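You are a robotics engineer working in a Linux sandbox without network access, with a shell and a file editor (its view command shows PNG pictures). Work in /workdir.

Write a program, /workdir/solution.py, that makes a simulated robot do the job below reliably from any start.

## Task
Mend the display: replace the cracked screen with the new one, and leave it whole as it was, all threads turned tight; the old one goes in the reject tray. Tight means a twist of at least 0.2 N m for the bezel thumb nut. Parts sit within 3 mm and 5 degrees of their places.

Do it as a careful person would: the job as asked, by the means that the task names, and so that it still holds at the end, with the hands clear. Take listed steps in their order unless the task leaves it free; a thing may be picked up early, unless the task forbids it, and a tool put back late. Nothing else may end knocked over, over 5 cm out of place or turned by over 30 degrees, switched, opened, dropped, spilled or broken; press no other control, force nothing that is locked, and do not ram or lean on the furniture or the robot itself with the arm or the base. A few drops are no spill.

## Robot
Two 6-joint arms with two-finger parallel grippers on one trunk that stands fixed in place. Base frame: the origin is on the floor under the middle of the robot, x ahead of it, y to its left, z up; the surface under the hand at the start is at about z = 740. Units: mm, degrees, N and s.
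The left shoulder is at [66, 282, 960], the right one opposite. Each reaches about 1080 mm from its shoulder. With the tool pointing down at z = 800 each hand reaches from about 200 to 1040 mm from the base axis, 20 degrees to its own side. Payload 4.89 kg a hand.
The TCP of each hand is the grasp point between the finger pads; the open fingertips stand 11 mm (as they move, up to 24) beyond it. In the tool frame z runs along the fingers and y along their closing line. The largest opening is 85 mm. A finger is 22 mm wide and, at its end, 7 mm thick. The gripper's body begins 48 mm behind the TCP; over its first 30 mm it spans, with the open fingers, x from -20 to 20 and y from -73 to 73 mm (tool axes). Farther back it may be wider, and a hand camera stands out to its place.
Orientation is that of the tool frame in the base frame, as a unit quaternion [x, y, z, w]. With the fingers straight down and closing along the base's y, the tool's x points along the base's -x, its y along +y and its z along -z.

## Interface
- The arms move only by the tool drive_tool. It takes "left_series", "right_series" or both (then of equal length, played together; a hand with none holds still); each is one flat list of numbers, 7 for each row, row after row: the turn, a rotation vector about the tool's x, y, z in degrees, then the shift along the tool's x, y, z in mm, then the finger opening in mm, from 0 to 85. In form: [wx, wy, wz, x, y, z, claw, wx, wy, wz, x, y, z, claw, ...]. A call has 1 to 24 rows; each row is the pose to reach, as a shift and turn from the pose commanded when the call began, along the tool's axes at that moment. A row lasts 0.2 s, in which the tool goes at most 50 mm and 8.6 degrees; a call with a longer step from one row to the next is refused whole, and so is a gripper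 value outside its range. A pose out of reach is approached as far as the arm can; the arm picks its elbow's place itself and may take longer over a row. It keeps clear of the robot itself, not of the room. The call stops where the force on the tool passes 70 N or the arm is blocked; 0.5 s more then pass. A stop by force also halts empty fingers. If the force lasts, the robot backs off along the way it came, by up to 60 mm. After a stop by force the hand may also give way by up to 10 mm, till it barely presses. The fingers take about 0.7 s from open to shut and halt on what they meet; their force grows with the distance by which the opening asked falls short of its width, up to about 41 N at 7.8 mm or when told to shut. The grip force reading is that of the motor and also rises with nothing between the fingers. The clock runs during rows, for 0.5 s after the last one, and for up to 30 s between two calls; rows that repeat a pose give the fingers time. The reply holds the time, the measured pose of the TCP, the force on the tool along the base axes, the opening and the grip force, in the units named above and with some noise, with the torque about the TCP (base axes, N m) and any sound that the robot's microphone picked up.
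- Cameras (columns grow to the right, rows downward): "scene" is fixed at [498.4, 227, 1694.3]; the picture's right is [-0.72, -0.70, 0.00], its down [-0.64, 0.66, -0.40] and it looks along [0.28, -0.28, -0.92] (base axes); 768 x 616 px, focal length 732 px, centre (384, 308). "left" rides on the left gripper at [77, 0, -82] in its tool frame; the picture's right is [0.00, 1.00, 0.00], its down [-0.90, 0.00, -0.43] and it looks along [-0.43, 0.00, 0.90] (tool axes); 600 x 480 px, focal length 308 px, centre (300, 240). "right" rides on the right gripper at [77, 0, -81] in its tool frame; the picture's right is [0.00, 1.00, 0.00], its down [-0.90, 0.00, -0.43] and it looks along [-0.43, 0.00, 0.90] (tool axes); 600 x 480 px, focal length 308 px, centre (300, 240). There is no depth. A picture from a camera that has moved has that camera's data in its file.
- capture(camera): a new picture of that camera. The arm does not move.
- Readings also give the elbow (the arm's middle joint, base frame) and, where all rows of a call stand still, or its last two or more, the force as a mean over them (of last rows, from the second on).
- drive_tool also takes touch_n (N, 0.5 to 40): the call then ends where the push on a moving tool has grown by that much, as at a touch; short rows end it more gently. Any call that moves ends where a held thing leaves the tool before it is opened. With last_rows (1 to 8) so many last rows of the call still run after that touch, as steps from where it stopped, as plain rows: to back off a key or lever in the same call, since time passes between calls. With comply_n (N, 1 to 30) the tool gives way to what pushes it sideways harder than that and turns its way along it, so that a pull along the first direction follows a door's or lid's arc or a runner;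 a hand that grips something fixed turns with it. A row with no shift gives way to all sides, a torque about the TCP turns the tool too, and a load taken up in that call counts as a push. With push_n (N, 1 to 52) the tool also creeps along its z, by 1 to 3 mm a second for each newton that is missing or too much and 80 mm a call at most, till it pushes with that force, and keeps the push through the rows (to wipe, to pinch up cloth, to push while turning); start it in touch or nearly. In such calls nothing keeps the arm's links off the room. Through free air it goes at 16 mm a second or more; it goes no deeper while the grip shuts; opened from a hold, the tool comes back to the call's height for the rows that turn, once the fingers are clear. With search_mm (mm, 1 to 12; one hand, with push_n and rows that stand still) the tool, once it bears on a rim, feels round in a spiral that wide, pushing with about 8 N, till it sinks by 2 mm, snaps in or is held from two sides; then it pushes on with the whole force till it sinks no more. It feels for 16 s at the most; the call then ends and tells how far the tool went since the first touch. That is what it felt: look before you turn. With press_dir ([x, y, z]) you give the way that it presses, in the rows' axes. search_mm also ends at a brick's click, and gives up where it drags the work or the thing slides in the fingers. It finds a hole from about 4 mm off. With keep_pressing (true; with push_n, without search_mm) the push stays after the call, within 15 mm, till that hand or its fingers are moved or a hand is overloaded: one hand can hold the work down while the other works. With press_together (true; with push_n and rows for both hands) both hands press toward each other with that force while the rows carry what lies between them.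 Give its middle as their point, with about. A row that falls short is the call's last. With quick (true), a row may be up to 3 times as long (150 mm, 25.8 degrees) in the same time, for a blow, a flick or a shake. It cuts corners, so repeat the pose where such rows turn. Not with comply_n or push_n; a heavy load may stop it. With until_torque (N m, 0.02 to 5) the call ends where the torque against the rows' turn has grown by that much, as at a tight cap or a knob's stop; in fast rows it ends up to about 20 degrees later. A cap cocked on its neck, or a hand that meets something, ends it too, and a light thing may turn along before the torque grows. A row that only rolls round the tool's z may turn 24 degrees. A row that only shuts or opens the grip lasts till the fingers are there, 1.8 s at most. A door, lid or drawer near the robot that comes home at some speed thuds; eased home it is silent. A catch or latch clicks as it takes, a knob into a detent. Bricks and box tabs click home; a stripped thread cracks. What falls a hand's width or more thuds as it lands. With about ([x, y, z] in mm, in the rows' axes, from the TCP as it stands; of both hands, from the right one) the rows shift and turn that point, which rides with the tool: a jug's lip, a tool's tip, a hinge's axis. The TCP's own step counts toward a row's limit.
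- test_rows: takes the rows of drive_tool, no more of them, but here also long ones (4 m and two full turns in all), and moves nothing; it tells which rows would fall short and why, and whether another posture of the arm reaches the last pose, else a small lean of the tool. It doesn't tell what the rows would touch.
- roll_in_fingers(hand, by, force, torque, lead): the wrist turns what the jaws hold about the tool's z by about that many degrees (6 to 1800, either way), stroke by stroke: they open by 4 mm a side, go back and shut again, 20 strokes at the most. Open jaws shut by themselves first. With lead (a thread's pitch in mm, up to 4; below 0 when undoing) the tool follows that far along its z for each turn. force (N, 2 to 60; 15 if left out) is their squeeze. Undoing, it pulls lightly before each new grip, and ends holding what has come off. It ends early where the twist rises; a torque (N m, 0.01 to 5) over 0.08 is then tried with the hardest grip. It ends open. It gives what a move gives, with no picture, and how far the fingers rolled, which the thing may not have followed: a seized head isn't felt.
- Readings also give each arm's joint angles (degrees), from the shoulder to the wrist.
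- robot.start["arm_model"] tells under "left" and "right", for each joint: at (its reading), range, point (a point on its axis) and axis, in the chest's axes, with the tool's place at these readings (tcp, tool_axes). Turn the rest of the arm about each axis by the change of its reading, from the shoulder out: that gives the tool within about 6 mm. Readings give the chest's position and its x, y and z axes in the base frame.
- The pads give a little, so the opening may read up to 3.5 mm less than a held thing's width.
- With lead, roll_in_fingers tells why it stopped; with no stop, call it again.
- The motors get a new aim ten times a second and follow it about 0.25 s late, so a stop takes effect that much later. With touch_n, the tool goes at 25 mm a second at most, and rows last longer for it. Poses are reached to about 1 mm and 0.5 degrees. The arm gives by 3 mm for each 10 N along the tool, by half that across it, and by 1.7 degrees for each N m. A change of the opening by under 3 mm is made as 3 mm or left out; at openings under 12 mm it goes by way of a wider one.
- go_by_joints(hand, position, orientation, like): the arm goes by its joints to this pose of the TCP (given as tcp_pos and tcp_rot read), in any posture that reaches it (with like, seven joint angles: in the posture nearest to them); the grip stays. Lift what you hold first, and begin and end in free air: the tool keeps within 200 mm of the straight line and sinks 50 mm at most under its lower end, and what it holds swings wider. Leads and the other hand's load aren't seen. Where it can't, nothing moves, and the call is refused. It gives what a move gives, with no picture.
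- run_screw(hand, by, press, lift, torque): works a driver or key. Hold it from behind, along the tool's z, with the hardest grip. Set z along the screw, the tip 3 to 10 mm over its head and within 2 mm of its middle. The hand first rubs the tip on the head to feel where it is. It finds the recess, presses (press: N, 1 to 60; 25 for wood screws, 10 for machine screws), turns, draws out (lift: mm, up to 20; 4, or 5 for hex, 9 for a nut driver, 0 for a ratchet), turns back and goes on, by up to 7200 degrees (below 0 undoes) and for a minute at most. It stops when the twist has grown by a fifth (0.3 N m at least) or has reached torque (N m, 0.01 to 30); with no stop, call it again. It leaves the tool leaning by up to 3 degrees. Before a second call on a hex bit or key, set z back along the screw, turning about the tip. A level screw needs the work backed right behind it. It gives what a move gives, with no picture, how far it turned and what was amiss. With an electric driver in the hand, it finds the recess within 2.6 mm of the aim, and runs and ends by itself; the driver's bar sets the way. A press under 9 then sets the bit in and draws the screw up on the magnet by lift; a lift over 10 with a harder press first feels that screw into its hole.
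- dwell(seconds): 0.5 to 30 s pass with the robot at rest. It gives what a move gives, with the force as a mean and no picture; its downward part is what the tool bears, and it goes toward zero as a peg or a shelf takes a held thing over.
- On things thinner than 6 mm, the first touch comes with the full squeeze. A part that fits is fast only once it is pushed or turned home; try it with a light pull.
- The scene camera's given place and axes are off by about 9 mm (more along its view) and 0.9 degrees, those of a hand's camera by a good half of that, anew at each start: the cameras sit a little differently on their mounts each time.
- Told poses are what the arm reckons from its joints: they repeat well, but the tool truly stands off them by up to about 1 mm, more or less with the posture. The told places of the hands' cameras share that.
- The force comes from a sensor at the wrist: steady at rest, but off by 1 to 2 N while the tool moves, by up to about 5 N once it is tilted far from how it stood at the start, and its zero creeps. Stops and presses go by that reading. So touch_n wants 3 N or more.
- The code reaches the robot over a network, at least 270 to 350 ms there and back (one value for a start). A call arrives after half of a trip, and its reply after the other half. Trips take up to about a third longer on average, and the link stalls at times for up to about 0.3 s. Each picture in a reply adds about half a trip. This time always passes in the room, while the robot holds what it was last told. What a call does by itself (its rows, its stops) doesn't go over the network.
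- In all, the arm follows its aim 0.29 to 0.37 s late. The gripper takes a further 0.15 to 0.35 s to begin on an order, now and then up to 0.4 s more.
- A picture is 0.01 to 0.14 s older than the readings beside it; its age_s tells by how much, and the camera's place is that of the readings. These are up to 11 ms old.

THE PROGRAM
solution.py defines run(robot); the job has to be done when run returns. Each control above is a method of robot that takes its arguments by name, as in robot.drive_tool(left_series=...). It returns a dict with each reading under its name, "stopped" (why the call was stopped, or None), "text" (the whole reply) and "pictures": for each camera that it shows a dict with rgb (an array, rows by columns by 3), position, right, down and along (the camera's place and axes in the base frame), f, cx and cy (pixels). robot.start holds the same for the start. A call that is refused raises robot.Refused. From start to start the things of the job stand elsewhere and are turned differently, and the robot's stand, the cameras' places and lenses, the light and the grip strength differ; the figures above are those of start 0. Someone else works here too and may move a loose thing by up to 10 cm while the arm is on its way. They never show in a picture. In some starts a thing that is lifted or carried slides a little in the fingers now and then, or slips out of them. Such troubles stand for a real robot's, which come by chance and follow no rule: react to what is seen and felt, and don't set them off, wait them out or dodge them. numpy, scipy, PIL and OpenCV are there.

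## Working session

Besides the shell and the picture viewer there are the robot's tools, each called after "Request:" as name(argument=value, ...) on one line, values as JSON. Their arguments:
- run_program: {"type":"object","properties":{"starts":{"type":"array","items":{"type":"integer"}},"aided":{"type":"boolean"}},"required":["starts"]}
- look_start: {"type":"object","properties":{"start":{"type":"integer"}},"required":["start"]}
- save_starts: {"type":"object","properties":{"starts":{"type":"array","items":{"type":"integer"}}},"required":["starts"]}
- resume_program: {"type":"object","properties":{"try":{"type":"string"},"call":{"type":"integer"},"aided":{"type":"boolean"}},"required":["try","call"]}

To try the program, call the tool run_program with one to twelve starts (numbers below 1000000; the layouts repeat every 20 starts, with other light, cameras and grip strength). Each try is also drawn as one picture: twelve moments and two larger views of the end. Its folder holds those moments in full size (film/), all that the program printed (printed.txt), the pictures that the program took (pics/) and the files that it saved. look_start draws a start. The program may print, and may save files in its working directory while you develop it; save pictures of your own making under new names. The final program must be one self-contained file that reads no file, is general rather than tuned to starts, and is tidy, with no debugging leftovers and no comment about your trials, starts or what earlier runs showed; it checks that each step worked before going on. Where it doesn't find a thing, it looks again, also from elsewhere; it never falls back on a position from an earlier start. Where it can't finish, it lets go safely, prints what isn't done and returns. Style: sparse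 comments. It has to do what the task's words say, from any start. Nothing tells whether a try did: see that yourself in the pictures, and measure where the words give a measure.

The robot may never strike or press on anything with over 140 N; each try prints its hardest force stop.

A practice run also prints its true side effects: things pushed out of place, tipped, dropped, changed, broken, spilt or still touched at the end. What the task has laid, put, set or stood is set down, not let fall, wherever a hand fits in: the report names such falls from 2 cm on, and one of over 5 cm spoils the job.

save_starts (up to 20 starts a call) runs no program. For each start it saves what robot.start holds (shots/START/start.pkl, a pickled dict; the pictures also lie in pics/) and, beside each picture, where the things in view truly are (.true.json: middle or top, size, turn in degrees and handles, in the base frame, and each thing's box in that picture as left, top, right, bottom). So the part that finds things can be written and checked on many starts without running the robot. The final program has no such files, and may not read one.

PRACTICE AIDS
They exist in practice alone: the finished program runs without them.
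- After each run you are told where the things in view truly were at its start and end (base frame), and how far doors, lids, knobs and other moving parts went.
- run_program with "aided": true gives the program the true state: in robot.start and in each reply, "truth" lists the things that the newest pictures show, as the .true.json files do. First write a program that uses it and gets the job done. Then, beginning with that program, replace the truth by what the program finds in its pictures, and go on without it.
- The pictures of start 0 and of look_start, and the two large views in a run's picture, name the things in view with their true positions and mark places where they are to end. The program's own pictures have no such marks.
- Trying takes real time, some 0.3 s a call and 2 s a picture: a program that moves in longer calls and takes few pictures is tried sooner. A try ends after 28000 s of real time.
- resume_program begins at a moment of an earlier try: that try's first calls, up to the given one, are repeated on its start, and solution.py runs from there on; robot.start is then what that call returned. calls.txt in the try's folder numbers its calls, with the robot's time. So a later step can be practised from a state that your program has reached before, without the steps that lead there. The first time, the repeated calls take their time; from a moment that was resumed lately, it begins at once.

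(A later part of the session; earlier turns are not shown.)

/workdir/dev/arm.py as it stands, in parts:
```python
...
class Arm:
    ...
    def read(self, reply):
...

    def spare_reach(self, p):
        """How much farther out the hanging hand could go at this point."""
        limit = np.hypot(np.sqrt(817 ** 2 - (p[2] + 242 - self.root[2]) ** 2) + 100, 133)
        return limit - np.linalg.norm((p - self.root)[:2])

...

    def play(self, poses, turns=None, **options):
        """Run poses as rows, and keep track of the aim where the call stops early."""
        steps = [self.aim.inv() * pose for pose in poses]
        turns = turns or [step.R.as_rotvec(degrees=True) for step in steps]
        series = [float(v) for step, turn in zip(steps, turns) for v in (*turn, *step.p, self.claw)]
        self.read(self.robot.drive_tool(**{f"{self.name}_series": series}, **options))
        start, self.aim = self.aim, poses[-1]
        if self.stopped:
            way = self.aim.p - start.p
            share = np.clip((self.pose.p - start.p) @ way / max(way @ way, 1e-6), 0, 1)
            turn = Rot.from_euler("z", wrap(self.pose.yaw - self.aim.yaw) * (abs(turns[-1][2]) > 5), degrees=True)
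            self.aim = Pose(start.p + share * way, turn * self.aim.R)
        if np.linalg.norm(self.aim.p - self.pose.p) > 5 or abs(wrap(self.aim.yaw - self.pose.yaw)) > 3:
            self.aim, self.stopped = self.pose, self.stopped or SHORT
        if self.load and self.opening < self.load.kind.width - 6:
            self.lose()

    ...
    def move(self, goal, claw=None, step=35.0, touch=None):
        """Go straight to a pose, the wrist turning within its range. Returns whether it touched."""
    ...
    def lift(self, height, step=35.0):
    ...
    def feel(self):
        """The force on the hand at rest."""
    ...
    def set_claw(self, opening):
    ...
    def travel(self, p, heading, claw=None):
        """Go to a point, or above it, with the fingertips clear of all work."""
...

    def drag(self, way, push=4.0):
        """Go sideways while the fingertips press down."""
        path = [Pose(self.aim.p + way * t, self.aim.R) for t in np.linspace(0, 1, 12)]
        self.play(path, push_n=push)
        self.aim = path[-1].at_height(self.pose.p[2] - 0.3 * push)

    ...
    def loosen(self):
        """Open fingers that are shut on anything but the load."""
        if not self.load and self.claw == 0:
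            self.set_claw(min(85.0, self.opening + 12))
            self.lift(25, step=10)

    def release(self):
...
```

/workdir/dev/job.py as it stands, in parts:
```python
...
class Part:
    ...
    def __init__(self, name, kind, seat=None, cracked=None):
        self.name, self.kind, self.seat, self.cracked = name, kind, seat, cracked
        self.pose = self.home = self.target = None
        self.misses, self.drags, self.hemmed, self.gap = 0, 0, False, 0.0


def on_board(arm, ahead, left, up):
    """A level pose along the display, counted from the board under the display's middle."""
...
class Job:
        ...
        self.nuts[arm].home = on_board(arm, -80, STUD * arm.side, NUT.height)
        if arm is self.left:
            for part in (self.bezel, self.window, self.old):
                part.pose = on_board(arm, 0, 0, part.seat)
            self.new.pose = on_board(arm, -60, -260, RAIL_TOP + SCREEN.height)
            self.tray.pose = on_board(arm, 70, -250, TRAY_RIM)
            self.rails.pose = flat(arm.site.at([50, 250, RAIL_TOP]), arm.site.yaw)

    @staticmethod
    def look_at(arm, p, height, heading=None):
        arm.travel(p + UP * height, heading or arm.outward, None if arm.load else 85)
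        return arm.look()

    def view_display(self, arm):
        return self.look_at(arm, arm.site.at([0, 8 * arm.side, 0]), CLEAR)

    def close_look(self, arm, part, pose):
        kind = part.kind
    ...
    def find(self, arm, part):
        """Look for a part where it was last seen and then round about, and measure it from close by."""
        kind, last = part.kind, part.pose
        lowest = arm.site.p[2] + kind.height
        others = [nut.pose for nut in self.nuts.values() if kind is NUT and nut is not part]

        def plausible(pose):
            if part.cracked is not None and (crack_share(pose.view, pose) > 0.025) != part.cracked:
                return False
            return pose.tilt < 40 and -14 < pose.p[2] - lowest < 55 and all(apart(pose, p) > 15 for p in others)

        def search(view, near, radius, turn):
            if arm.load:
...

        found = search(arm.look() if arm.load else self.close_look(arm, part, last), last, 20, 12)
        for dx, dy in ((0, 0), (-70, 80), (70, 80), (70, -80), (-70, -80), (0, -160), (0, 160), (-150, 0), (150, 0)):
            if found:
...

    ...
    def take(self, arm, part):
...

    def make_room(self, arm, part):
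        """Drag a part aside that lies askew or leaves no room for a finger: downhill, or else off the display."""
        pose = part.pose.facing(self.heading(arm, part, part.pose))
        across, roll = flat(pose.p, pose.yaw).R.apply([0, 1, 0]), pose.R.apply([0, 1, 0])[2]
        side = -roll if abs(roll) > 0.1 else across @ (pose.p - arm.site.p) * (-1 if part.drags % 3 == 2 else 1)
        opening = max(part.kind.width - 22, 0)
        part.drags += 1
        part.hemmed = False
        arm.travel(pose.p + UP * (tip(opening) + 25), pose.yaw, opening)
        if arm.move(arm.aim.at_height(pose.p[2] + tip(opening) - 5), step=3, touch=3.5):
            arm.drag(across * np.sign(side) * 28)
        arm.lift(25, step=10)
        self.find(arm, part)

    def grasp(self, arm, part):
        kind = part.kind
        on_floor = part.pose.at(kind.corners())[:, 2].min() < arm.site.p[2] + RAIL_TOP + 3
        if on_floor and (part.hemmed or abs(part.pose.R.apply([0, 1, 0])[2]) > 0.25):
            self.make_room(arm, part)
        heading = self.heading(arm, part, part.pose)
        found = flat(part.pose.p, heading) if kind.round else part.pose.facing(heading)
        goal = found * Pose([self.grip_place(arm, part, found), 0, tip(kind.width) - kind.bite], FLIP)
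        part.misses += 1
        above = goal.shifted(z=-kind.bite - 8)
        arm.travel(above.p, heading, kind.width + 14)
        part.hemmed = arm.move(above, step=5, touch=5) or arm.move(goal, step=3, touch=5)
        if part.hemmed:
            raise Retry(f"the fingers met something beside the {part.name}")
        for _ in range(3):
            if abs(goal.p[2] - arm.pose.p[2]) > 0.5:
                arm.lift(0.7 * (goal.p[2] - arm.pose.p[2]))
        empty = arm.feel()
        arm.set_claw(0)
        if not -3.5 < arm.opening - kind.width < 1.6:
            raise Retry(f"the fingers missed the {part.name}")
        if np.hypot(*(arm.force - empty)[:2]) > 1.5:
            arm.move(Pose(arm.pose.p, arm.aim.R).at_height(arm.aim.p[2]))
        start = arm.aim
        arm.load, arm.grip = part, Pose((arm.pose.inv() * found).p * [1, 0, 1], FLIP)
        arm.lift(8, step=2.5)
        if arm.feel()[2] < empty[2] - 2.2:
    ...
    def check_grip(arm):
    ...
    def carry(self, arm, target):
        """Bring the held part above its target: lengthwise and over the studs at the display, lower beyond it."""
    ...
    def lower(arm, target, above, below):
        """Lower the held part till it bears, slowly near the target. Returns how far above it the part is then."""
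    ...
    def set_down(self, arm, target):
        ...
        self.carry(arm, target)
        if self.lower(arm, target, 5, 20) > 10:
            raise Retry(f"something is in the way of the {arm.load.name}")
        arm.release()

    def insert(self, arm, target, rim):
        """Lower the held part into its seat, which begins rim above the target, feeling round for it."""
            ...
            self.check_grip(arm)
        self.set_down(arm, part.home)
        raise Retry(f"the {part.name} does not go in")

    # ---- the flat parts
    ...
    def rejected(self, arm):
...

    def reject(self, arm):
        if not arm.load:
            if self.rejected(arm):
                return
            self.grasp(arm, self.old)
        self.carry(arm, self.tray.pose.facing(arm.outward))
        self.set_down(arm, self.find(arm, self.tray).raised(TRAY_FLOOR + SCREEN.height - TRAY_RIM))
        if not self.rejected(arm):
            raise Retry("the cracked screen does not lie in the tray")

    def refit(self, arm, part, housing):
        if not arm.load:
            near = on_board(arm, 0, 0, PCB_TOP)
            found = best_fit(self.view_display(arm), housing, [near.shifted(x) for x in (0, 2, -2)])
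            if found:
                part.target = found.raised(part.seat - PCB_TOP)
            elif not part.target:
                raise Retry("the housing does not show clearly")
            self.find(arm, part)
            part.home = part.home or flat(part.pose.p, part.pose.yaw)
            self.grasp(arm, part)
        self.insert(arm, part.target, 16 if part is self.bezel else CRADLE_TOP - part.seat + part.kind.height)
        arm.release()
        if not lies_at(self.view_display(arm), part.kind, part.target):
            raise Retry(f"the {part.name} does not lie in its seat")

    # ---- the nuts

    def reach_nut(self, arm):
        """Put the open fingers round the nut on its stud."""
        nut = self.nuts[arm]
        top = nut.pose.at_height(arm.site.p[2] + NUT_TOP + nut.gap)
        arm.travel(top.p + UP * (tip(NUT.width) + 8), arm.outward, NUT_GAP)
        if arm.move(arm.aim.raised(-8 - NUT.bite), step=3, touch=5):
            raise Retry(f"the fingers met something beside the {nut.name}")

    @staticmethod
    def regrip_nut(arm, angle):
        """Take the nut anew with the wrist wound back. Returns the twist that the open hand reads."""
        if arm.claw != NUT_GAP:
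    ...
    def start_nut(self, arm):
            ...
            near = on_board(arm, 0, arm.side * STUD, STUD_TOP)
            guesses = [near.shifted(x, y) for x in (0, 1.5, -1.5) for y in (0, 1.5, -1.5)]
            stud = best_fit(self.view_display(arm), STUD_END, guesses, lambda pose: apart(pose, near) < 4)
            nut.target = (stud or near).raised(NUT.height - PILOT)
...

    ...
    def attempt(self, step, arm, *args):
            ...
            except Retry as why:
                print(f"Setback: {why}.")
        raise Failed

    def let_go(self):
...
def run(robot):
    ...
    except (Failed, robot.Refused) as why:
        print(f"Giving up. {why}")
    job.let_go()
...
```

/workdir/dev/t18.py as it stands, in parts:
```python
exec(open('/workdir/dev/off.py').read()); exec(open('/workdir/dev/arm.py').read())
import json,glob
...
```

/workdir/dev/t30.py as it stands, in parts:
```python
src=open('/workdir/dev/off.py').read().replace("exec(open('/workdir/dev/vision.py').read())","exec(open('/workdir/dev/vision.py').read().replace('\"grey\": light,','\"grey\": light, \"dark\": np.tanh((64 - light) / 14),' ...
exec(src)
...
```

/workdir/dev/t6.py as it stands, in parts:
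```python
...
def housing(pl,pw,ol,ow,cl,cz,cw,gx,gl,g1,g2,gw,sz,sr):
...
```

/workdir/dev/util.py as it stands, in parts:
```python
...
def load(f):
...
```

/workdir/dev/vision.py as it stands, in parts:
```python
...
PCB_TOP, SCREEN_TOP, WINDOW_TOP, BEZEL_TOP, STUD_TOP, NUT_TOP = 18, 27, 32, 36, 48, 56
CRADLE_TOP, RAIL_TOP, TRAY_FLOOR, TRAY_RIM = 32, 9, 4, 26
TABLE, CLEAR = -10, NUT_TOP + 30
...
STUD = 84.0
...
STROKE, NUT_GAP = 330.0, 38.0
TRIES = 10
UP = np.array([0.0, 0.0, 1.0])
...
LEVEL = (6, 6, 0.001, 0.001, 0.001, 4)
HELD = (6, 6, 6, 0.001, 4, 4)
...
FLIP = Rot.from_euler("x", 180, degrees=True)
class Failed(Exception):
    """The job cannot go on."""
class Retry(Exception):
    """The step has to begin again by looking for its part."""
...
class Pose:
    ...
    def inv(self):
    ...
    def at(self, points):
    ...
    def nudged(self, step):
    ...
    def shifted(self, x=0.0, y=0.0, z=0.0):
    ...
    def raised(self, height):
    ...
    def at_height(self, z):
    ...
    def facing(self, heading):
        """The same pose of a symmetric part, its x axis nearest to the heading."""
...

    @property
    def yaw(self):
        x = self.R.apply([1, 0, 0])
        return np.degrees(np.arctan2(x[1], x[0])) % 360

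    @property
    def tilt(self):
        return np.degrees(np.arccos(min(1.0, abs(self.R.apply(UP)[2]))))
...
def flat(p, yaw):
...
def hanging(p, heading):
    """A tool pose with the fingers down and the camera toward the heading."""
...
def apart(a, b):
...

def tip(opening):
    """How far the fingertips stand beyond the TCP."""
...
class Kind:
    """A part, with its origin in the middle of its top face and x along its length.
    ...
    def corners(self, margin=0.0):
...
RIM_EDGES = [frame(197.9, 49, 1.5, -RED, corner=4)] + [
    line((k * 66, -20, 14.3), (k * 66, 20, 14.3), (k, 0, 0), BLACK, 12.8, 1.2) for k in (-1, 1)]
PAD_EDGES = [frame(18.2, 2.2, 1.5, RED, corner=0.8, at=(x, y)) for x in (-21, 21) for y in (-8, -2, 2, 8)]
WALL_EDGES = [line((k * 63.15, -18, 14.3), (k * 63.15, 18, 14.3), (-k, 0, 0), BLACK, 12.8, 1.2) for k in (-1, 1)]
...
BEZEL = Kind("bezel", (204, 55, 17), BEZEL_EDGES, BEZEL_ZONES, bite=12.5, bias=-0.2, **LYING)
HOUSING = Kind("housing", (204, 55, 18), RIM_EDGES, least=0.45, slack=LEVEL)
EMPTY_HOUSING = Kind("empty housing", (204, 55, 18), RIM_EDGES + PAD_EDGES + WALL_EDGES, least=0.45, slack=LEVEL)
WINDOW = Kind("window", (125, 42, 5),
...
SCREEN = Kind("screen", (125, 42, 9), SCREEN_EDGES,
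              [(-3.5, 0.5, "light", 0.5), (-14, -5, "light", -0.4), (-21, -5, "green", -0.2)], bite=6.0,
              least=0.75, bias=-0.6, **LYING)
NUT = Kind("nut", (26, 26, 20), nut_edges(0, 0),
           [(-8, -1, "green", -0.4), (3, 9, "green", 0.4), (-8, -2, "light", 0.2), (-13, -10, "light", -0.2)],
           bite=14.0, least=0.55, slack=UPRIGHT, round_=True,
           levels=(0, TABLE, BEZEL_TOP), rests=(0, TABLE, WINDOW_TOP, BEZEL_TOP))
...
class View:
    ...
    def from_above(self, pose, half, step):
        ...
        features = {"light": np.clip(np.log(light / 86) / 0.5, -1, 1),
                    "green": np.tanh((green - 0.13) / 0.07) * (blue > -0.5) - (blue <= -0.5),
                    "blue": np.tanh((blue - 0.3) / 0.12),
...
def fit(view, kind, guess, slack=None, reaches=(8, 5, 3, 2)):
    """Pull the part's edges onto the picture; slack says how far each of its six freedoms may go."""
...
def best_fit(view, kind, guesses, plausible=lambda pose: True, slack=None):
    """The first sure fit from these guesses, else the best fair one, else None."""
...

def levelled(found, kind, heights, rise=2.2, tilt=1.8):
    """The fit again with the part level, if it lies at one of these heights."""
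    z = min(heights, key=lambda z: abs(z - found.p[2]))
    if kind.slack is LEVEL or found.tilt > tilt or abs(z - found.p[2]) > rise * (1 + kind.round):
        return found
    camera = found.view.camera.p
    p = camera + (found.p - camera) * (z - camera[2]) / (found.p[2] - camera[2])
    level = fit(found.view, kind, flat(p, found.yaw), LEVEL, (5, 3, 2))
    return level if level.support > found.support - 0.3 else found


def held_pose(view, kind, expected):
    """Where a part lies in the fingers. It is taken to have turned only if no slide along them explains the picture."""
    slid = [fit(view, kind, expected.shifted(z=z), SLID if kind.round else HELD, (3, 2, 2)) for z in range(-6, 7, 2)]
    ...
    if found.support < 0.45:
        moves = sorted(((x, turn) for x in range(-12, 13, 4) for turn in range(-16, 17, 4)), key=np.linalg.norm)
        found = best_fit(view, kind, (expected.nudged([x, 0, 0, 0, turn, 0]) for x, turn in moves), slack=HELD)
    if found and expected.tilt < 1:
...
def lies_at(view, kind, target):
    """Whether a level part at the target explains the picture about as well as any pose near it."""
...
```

```bash
cd /workdir; python - <<'EOF'
p='/workdir/dev/vision.py'; s=open(p).read()
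s=s.replace('''[(-3.5, 0.5, "light", 0.5), (-14, -5, "light", -0.4), (-21, -5, "green", -0.2)]''','''[(-3, 0, "dark", -0.4), (-7, -3.5, "dark", 0.4), (-21, -3, "green", -0.3)]''')
s=s.replace('''                    "green": np.tanh''','''                    "dark": np.tanh((64 - light) / 14),
                    "green": np.tanh''')
a=s.index('def levelled('); b=s.index('def held_pose(')
s=s[:a]+'''def levelled(found, kind, heights, rise=2.2, tilt=1.8):
    """The fit again with the part level, if it lies at one of these heights."""
    z = min(heights, key=lambda z: abs(z - found.p[2]))
    doubt = max(found.tilt / tilt, abs(z - found.p[2]) / rise / (1 + kind.round))
    if kind.slack is LEVEL or doubt > 2:
        return found
    camera = found.view.camera.p
    p = camera + (found.p - camera) * (z - camera[2]) / (found.p[2] - camera[2])
    level = fit(found.view, kind, flat(p, found.yaw), LEVEL, (5, 3, 2))
    return level if level.support > found.support - (0.2 if doubt < 1 else 0.02) else found


'''+s[b:]
s=s.replace('''HOUSING = Kind("housing", (204, 55, 18), RIM_EDGES, least=0.45, slack=LEVEL)''','''HOUSING = Kind("housing", (204, 55, 18), RIM_EDGES, slack=LEVEL)''')
s=s.replace('''RIM_EDGES + PAD_EDGES + WALL_EDGES, least=0.45, slack=LEVEL)''','''RIM_EDGES + PAD_EDGES + WALL_EDGES, slack=LEVEL)''')
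s=s.replace('''def tip(opening):''','''def spiral(span, step):
    """The points of a square grid, from its middle outward."""
    steps = np.arange(-span, span + step / 2, step)
    return sorted(((x, y) for x in steps for y in steps), key=np.linalg.norm)


def tip(opening):''')
s=s.replace('''        moves = sorted(((x, turn) for x in range(-12, 13, 4) for turn in range(-16, 17, 4)), key=np.linalg.norm)
        found = best_fit(view, kind, (expected.nudged([x, 0, 0, 0, turn, 0]) for x, turn in moves), slack=HELD)''','''        found = best_fit(view, kind, (expected.nudged([x, 0, 0, 0, turn, 0]) for x, turn in spiral(16, 4)), slack=HELD)''')
s=s.replace('''    @property
    def tilt(self):''','''    @property
    def slopes(self):
        """How steeply the x and the y axis rise."""
        return np.degrees(np.arcsin(self.R.as_matrix()[2, :2]))

    @property
    def tilt(self):''')
open(p,'w').write(s)

p='/workdir/dev/arm.py'; s=open(p).read()
a=s.index('    def spare_reach('); b=s.index('    def play(')
s=s[:a]+'''    def spare_reach(self, tool):
        """How much farther out the hand could go from this pose."""
        wrist = tool.shifted(z=-242).p - self.root
        return np.hypot(np.sqrt(817 ** 2 - wrist[2] ** 2) + 100, 133) - np.linalg.norm(wrist[:2])

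    def within_reach(self, p):
        inward = (self.root - p) * [1, 1, 0]
        return p + inward / np.linalg.norm(inward) * max(0.0, 12 - self.spare_reach(hanging(p, 0)))

'''+s[b:]
s=s.replace('''        """Open fingers that are shut on anything but the load."""
        if not self.load and self.claw == 0:
            self.set_claw(min(85.0, self.opening + 12))
            self.lift(25, step=10)
''','''        """Open fingers that are shut on anything but the load, and draw them back."""
        if not self.load and self.claw == 0:
            self.set_claw(min(85.0, self.opening + 12))
            self.move(self.aim.shifted(z=-25), step=10)
''')
open(p,'w').write(s)

p='/workdir/dev/job.py'; s=open(p).read()
s=s.replace("self.misses, self.drags, self.hemmed, self.gap = 0, 0, False, 0.0","self.misses = self.drags = self.gap = 0\n        self.hemmed = self.astray = False")
s=s.replace("last), last, 20, 12)","last), last, 40, 24)")
a=s.index('    def make_room('); b=s.index('    @staticmethod\n    def check_grip(')
s=s[:a]+'''    def make_room(self, arm, part):
        """Drag a part aside that lies askew or leaves no room for a finger: downhill, or else off the display."""
        pose = part.pose.facing(self.heading(arm, part, part.pose))
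        across, roll = flat(pose.p, pose.yaw).R.apply([0, 1, 0]), pose.slopes[1]
        side = -roll if abs(roll) > 6 else across @ (pose.p - arm.site.p) * (-1 if part.drags % 3 == 2 else 1)
        opening = max(part.kind.width - 22, 0)
        part.drags += 1
        part.hemmed = False
        arm.travel(pose.p + UP * (tip(opening) + 25), pose.yaw, opening)
        if arm.move(arm.aim.at_height(pose.p[2] + tip(opening) - 5), step=3, touch=3.5):
            arm.drag(across * np.sign(side) * 28)
        arm.lift(25, step=10)
        self.find(arm, part)

    @staticmethod
    def grip_pose(arm, part, found):
        """Where to take a part: elsewhere along it after misses, and within reach both here and at the display."""
        kind, pitch = part.kind, found.slopes[0]
        wanted = (0, 0, 26, -26, 42, -42)[part.misses % 6] * (1 if pitch >= 0 else -1)
        for share in (0, 0.5, 1):
            for place in [0] if kind.round else sorted(range(-42, 43, 2), key=lambda place: abs(place - wanted)):
                goal = found.nudged([place, 0, 0, 0, share * pitch, 0]) * Pose([0, 0, tip(kind.width) - kind.bite], FLIP)
                seated = hanging(arm.site.at([0, (STUD if kind.round else place) * arm.side, CLEAR]), 0)
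                if arm.spare_reach(goal) > 8 and arm.spare_reach(seated) > 12:
                    return goal
        raise Retry(f"the {part.name} is out of reach")

    def grasp(self, arm, part):
        kind = part.kind
        lies_low = part.pose.at(kind.corners())[:, 2].min() < arm.site.p[2] + RAIL_TOP + 3
        if lies_low and (part.hemmed or abs(part.pose.slopes[1]) > 15):
            self.make_room(arm, part)
        heading = self.heading(arm, part, part.pose)
        found = flat(part.pose.p, heading) if kind.round else part.pose.facing(heading)
        goal = self.grip_pose(arm, part, found)
        part.misses += 1
        part.hemmed = not arm.straddle(goal, kind.width, kind.bite)
        if part.hemmed:
            raise Retry(f"the fingers met something beside the {part.name}")
        empty = arm.force
        arm.set_claw(0)
        if not -3.5 < arm.opening - kind.width < 1.6:
            raise Retry(f"the fingers missed the {part.name}")
        if np.hypot(*(arm.force - empty)[:2]) > 1.5:
            arm.move(Pose(arm.pose.p, arm.aim.R).at_height(arm.aim.p[2]))
        start = arm.aim
        arm.load, arm.grip = part, Pose((arm.pose.inv() * found).p * [1, 0, 1], goal.R.inv() * found.R)
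        arm.lift(8, step=2.5)
        if arm.feel()[2] < empty[2] - 2.2:
            arm.move(start, step=2.5, touch=5)
            arm.load = None
            raise Retry(f"something came along with the {part.name}")
        part.misses = 0

'''+s[b:]
s=s.replace('''        if self.lower(arm, target, 5, 20) > 10:
''','''        if self.lower(arm, target, 5, 20) > 10:
            arm.load.home = Pose(target.p + arm.site.R.apply([-45, 0, 0]), target.R)
''')
a=s.index('    def reject('); b=s.index('    # ---- the nuts')
s=s[:a]+'''    def reject(self, arm):
        if not arm.load:
            if self.rejected(arm):
                return
            self.grasp(arm, self.old)
        self.carry(arm, self.tray.pose.facing(arm.outward))
        self.set_down(arm, self.find(arm, self.tray).raised(TRAY_FLOOR + SCREEN.height - TRAY_RIM))
        if not self.rejected(arm):
            raise Retry("the cracked screen does not lie in the tray")

    def find_housing(self, arm, kind):
        """Measure the open housing. If it has shifted, both arms count from its new place."""
        near = on_board(arm, 0, 0, PCB_TOP)
        for height in (CLEAR, CLEAR + 40):
            view = self.look_at(arm, arm.site.at([0, 8 * arm.side, 0]), height)
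            found = best_fit(view, kind, (near.shifted(x, y) for x, y in spiral(16, 4)))
            if found:
                if apart(found, near) > 2:
                    for hand in (self.left, self.right):
                        hand.site = found * near.inv() * hand.site
                return found
        raise Retry("the housing does not show clearly")

    def refit(self, arm, part, housing):
        if part.astray:
            self.take(arm, part)
            self.set_down(arm, part.home)
            part.astray = False
        target = self.find_housing(arm, housing).raised(part.seat - PCB_TOP)
        found = self.find(arm, part)
        part.home = part.home or flat(found.p, found.yaw)
        self.grasp(arm, part)
        part.astray = True
        self.insert(arm, target, 16 if part is self.bezel else CRADLE_TOP - part.seat + part.kind.height)
        arm.release()
        if not lies_at(self.view_display(arm), part.kind, target):
            raise Retry(f"the {part.name} does not lie in its seat")

'''+s[b:]
s=s.replace('''        self.set_down(arm, part.home)
        raise Retry(f"the {part.name} does not go in")''','''        self.set_down(arm, part.home)
        part.astray = False
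        raise Retry(f"the {part.name} does not go in")''')
s=s.replace('''        top = nut.pose.at_height(arm.site.p[2] + NUT_TOP + nut.gap)
        arm.travel(top.p + UP * (tip(NUT.width) + 8), arm.outward, NUT_GAP)
        if arm.move(arm.aim.raised(-8 - NUT.bite), step=3, touch=5):
''','''        top = nut.pose.at_height(arm.site.p[2] + NUT_TOP + nut.gap)
        arm.travel(top.p + UP * (tip(NUT.width) + 8), arm.outward, NUT_GAP)
        if arm.move(arm.aim.raised(-8 - NUT.bite), step=3, touch=5):
''')
s=s.replace('''            guesses = [near.shifted(x, y) for x in (0, 1.5, -1.5) for y in (0, 1.5, -1.5)]
''','''            guesses = [near.shifted(x, y) for x, y in spiral(3, 1.5)]
''')
s=s.replace('''                print(f"Setback: {why}.")
        raise Failed
''','''                print(f"Setback: {why}.")
        raise Failed(f"{TRIES} setbacks in one step")
''')
s=s.replace('print(f"Giving up. {why}")','print(f"Giving up: {why}.")')
open(p,'w').write(s)

p='/workdir/dev/arm.py'; s=open(p).read()
s=s.replace('''    def drag(self''','''    def straddle(self, goal, width, depth):
        """Bring the open fingers down beside a part and near to it. Returns whether they stand free."""
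        above = goal.shifted(z=-depth - 8)
        self.travel(above.p, goal.yaw, width + 14)
        free = self.force
        if self.move(above, step=5, touch=5) or self.move(goal, step=3, touch=5):
            return False
        self.claw = width + 6
        for _ in range(4):
            if np.linalg.norm(self.feel() - free) > 3.5:
                return False
            if abs(goal.p[2] - self.pose.p[2]) < 0.5:
                break
            self.lift(0.7 * (goal.p[2] - self.pose.p[2]))
        return True

    def drag(self''')
open(p,'w').write(s)
EOF
grep -n "spare_reach\|\.target" dev/*.py | grep -v "_v[0-9]\|t[0-9]*.py"; python dev/t27.py
```

```text
dev/arm.py:31:    def spare_reach(self, tool):
dev/arm.py:38:        return p + inward / np.linalg.norm(inward) * max(0.0, 12 - self.spare_reach(hanging(p, 0)))
dev/job.py:10:        self.pose = self.home = self.target = None
dev/job.py:197:                if arm.spare_reach(goal) > 8 and arm.spare_reach(seated) > 12:
dev/job.py:417:            nut.target = (stud or near).raised(NUT.height - PILOT)
dev/job.py:421:        self.insert(arm, nut.target, PILOT)
012_start11 227 screen [842.6 -188.7 763.4] yaw 269.85 tilt 4.02 sup 0.95 [-0.27 -2.44  0.91] 0.0 False 1.2
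013_start5 243 screen [820.0 29.5 753.8] yaw 275.49 tilt 5.85 sup 0.96 [ 1.43  0.67 -4.64] 0.0 True 5.3
screen 53 [0.87 0.9  0.94 0.99] mean [-0.11  0.18 -0.62  0.45  2.82] sd [0.43 0.92 0.84 0.99 2.75] max [1.43 2.44 4.64 5.85 8.09]
window 36 [0.99 1.   1.   1.  ] mean [-0.26 -0.16  0.32  0.19  0.44] sd [0.48 0.61 0.52 0.26 0.26] max [1.26 1.58 1.21 0.65 0.94]
bezel 20 [0.7  0.73 0.74 0.76] mean [ 0.26 -0.2   0.26  0.4   5.11] sd [0.48 0.6  0.85 0.32 4.57] max [ 1.06  1.23  1.49  1.5  12.14]
```

```bash
cd /workdir; ls; ls dev; wc -l dev/vision.py dev/arm.py dev/job.py dev/debug.py; cat dev/build.py
```

```text
dev
pics
runs
shots
solution.py
start0
tbl.py
arm.py
arm_v2.py
arm_v3.py
brief.sh
build.py
calls.sh
cases.py
crop.py
debug.py
dims.py
drops.py
job.py
job_v2.py
job_v3.py
lib0.py
m0.npy
meas.py
mont.py
off.py
sum.sh
t1.py
t10.py
t11.py
t12.py
t13.py
t14.py
t15.py
t16.py
t17.py
t18.py
t19.py
t2.py
t20.py
t21.py
t22.py
t23.py
t24.py
t25.py
t26.py
t27.py
t28.py
t29.py
t3.py
t30.py
t4.py
t5.py
t6.py
t7.py
t8.py
t9.py
util.py
vision.py
vision_old.py
vision_v2.py
vision_v3.py
x_drop.py
x_tight.py
  452 dev/vision.py
  168 dev/arm.py
  505 dev/job.py
  115 dev/debug.py
 1240 total
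"""build.py final | debug [state.pkl [stop_step]] [extra=file]"""
import sys,pickle,numpy as np,re
src=''.join(open(f'/workdir/dev/{n}.py').read() for n in ('vision','arm','job'))
args=[a for a in sys.argv[1:] if '=' not in a]; opts=dict(a.split('=') for a in sys.argv[1:] if '=' in a)
if args[0]=='final':
    src=''.join(l for l in src.splitlines(True) if '# DEBUG' not in l)
else:
    res=None; stop=None
    if len(args)>1:
        d=pickle.load(open(args[1],'rb')); n=int(re.search(r'start(\d+)',args[1]).group(1))%20
        st=pickle.load(open(f'/workdir/shots/{n}/start.pkl','rb')); st.pop('truth',None)
        for p in st['pictures'].values(): p['rgb']=np.zeros((8,8,3),'uint8')
        d['start']=st; res=pickle.dumps(d); print('resume after call',d['call'],'step',d['step'])
        stop=int(args[2]) if len(args)>2 else None
    src+=f'\n_RESUME={res!r}\n_STOP={stop!r}\n'+open('/workdir/dev/debug.py').read()
    if 'extra' in opts: src+=open(opts['extra']).read()
open('/workdir/solution.py','w').write(src)
compile(src,'s','exec')
```

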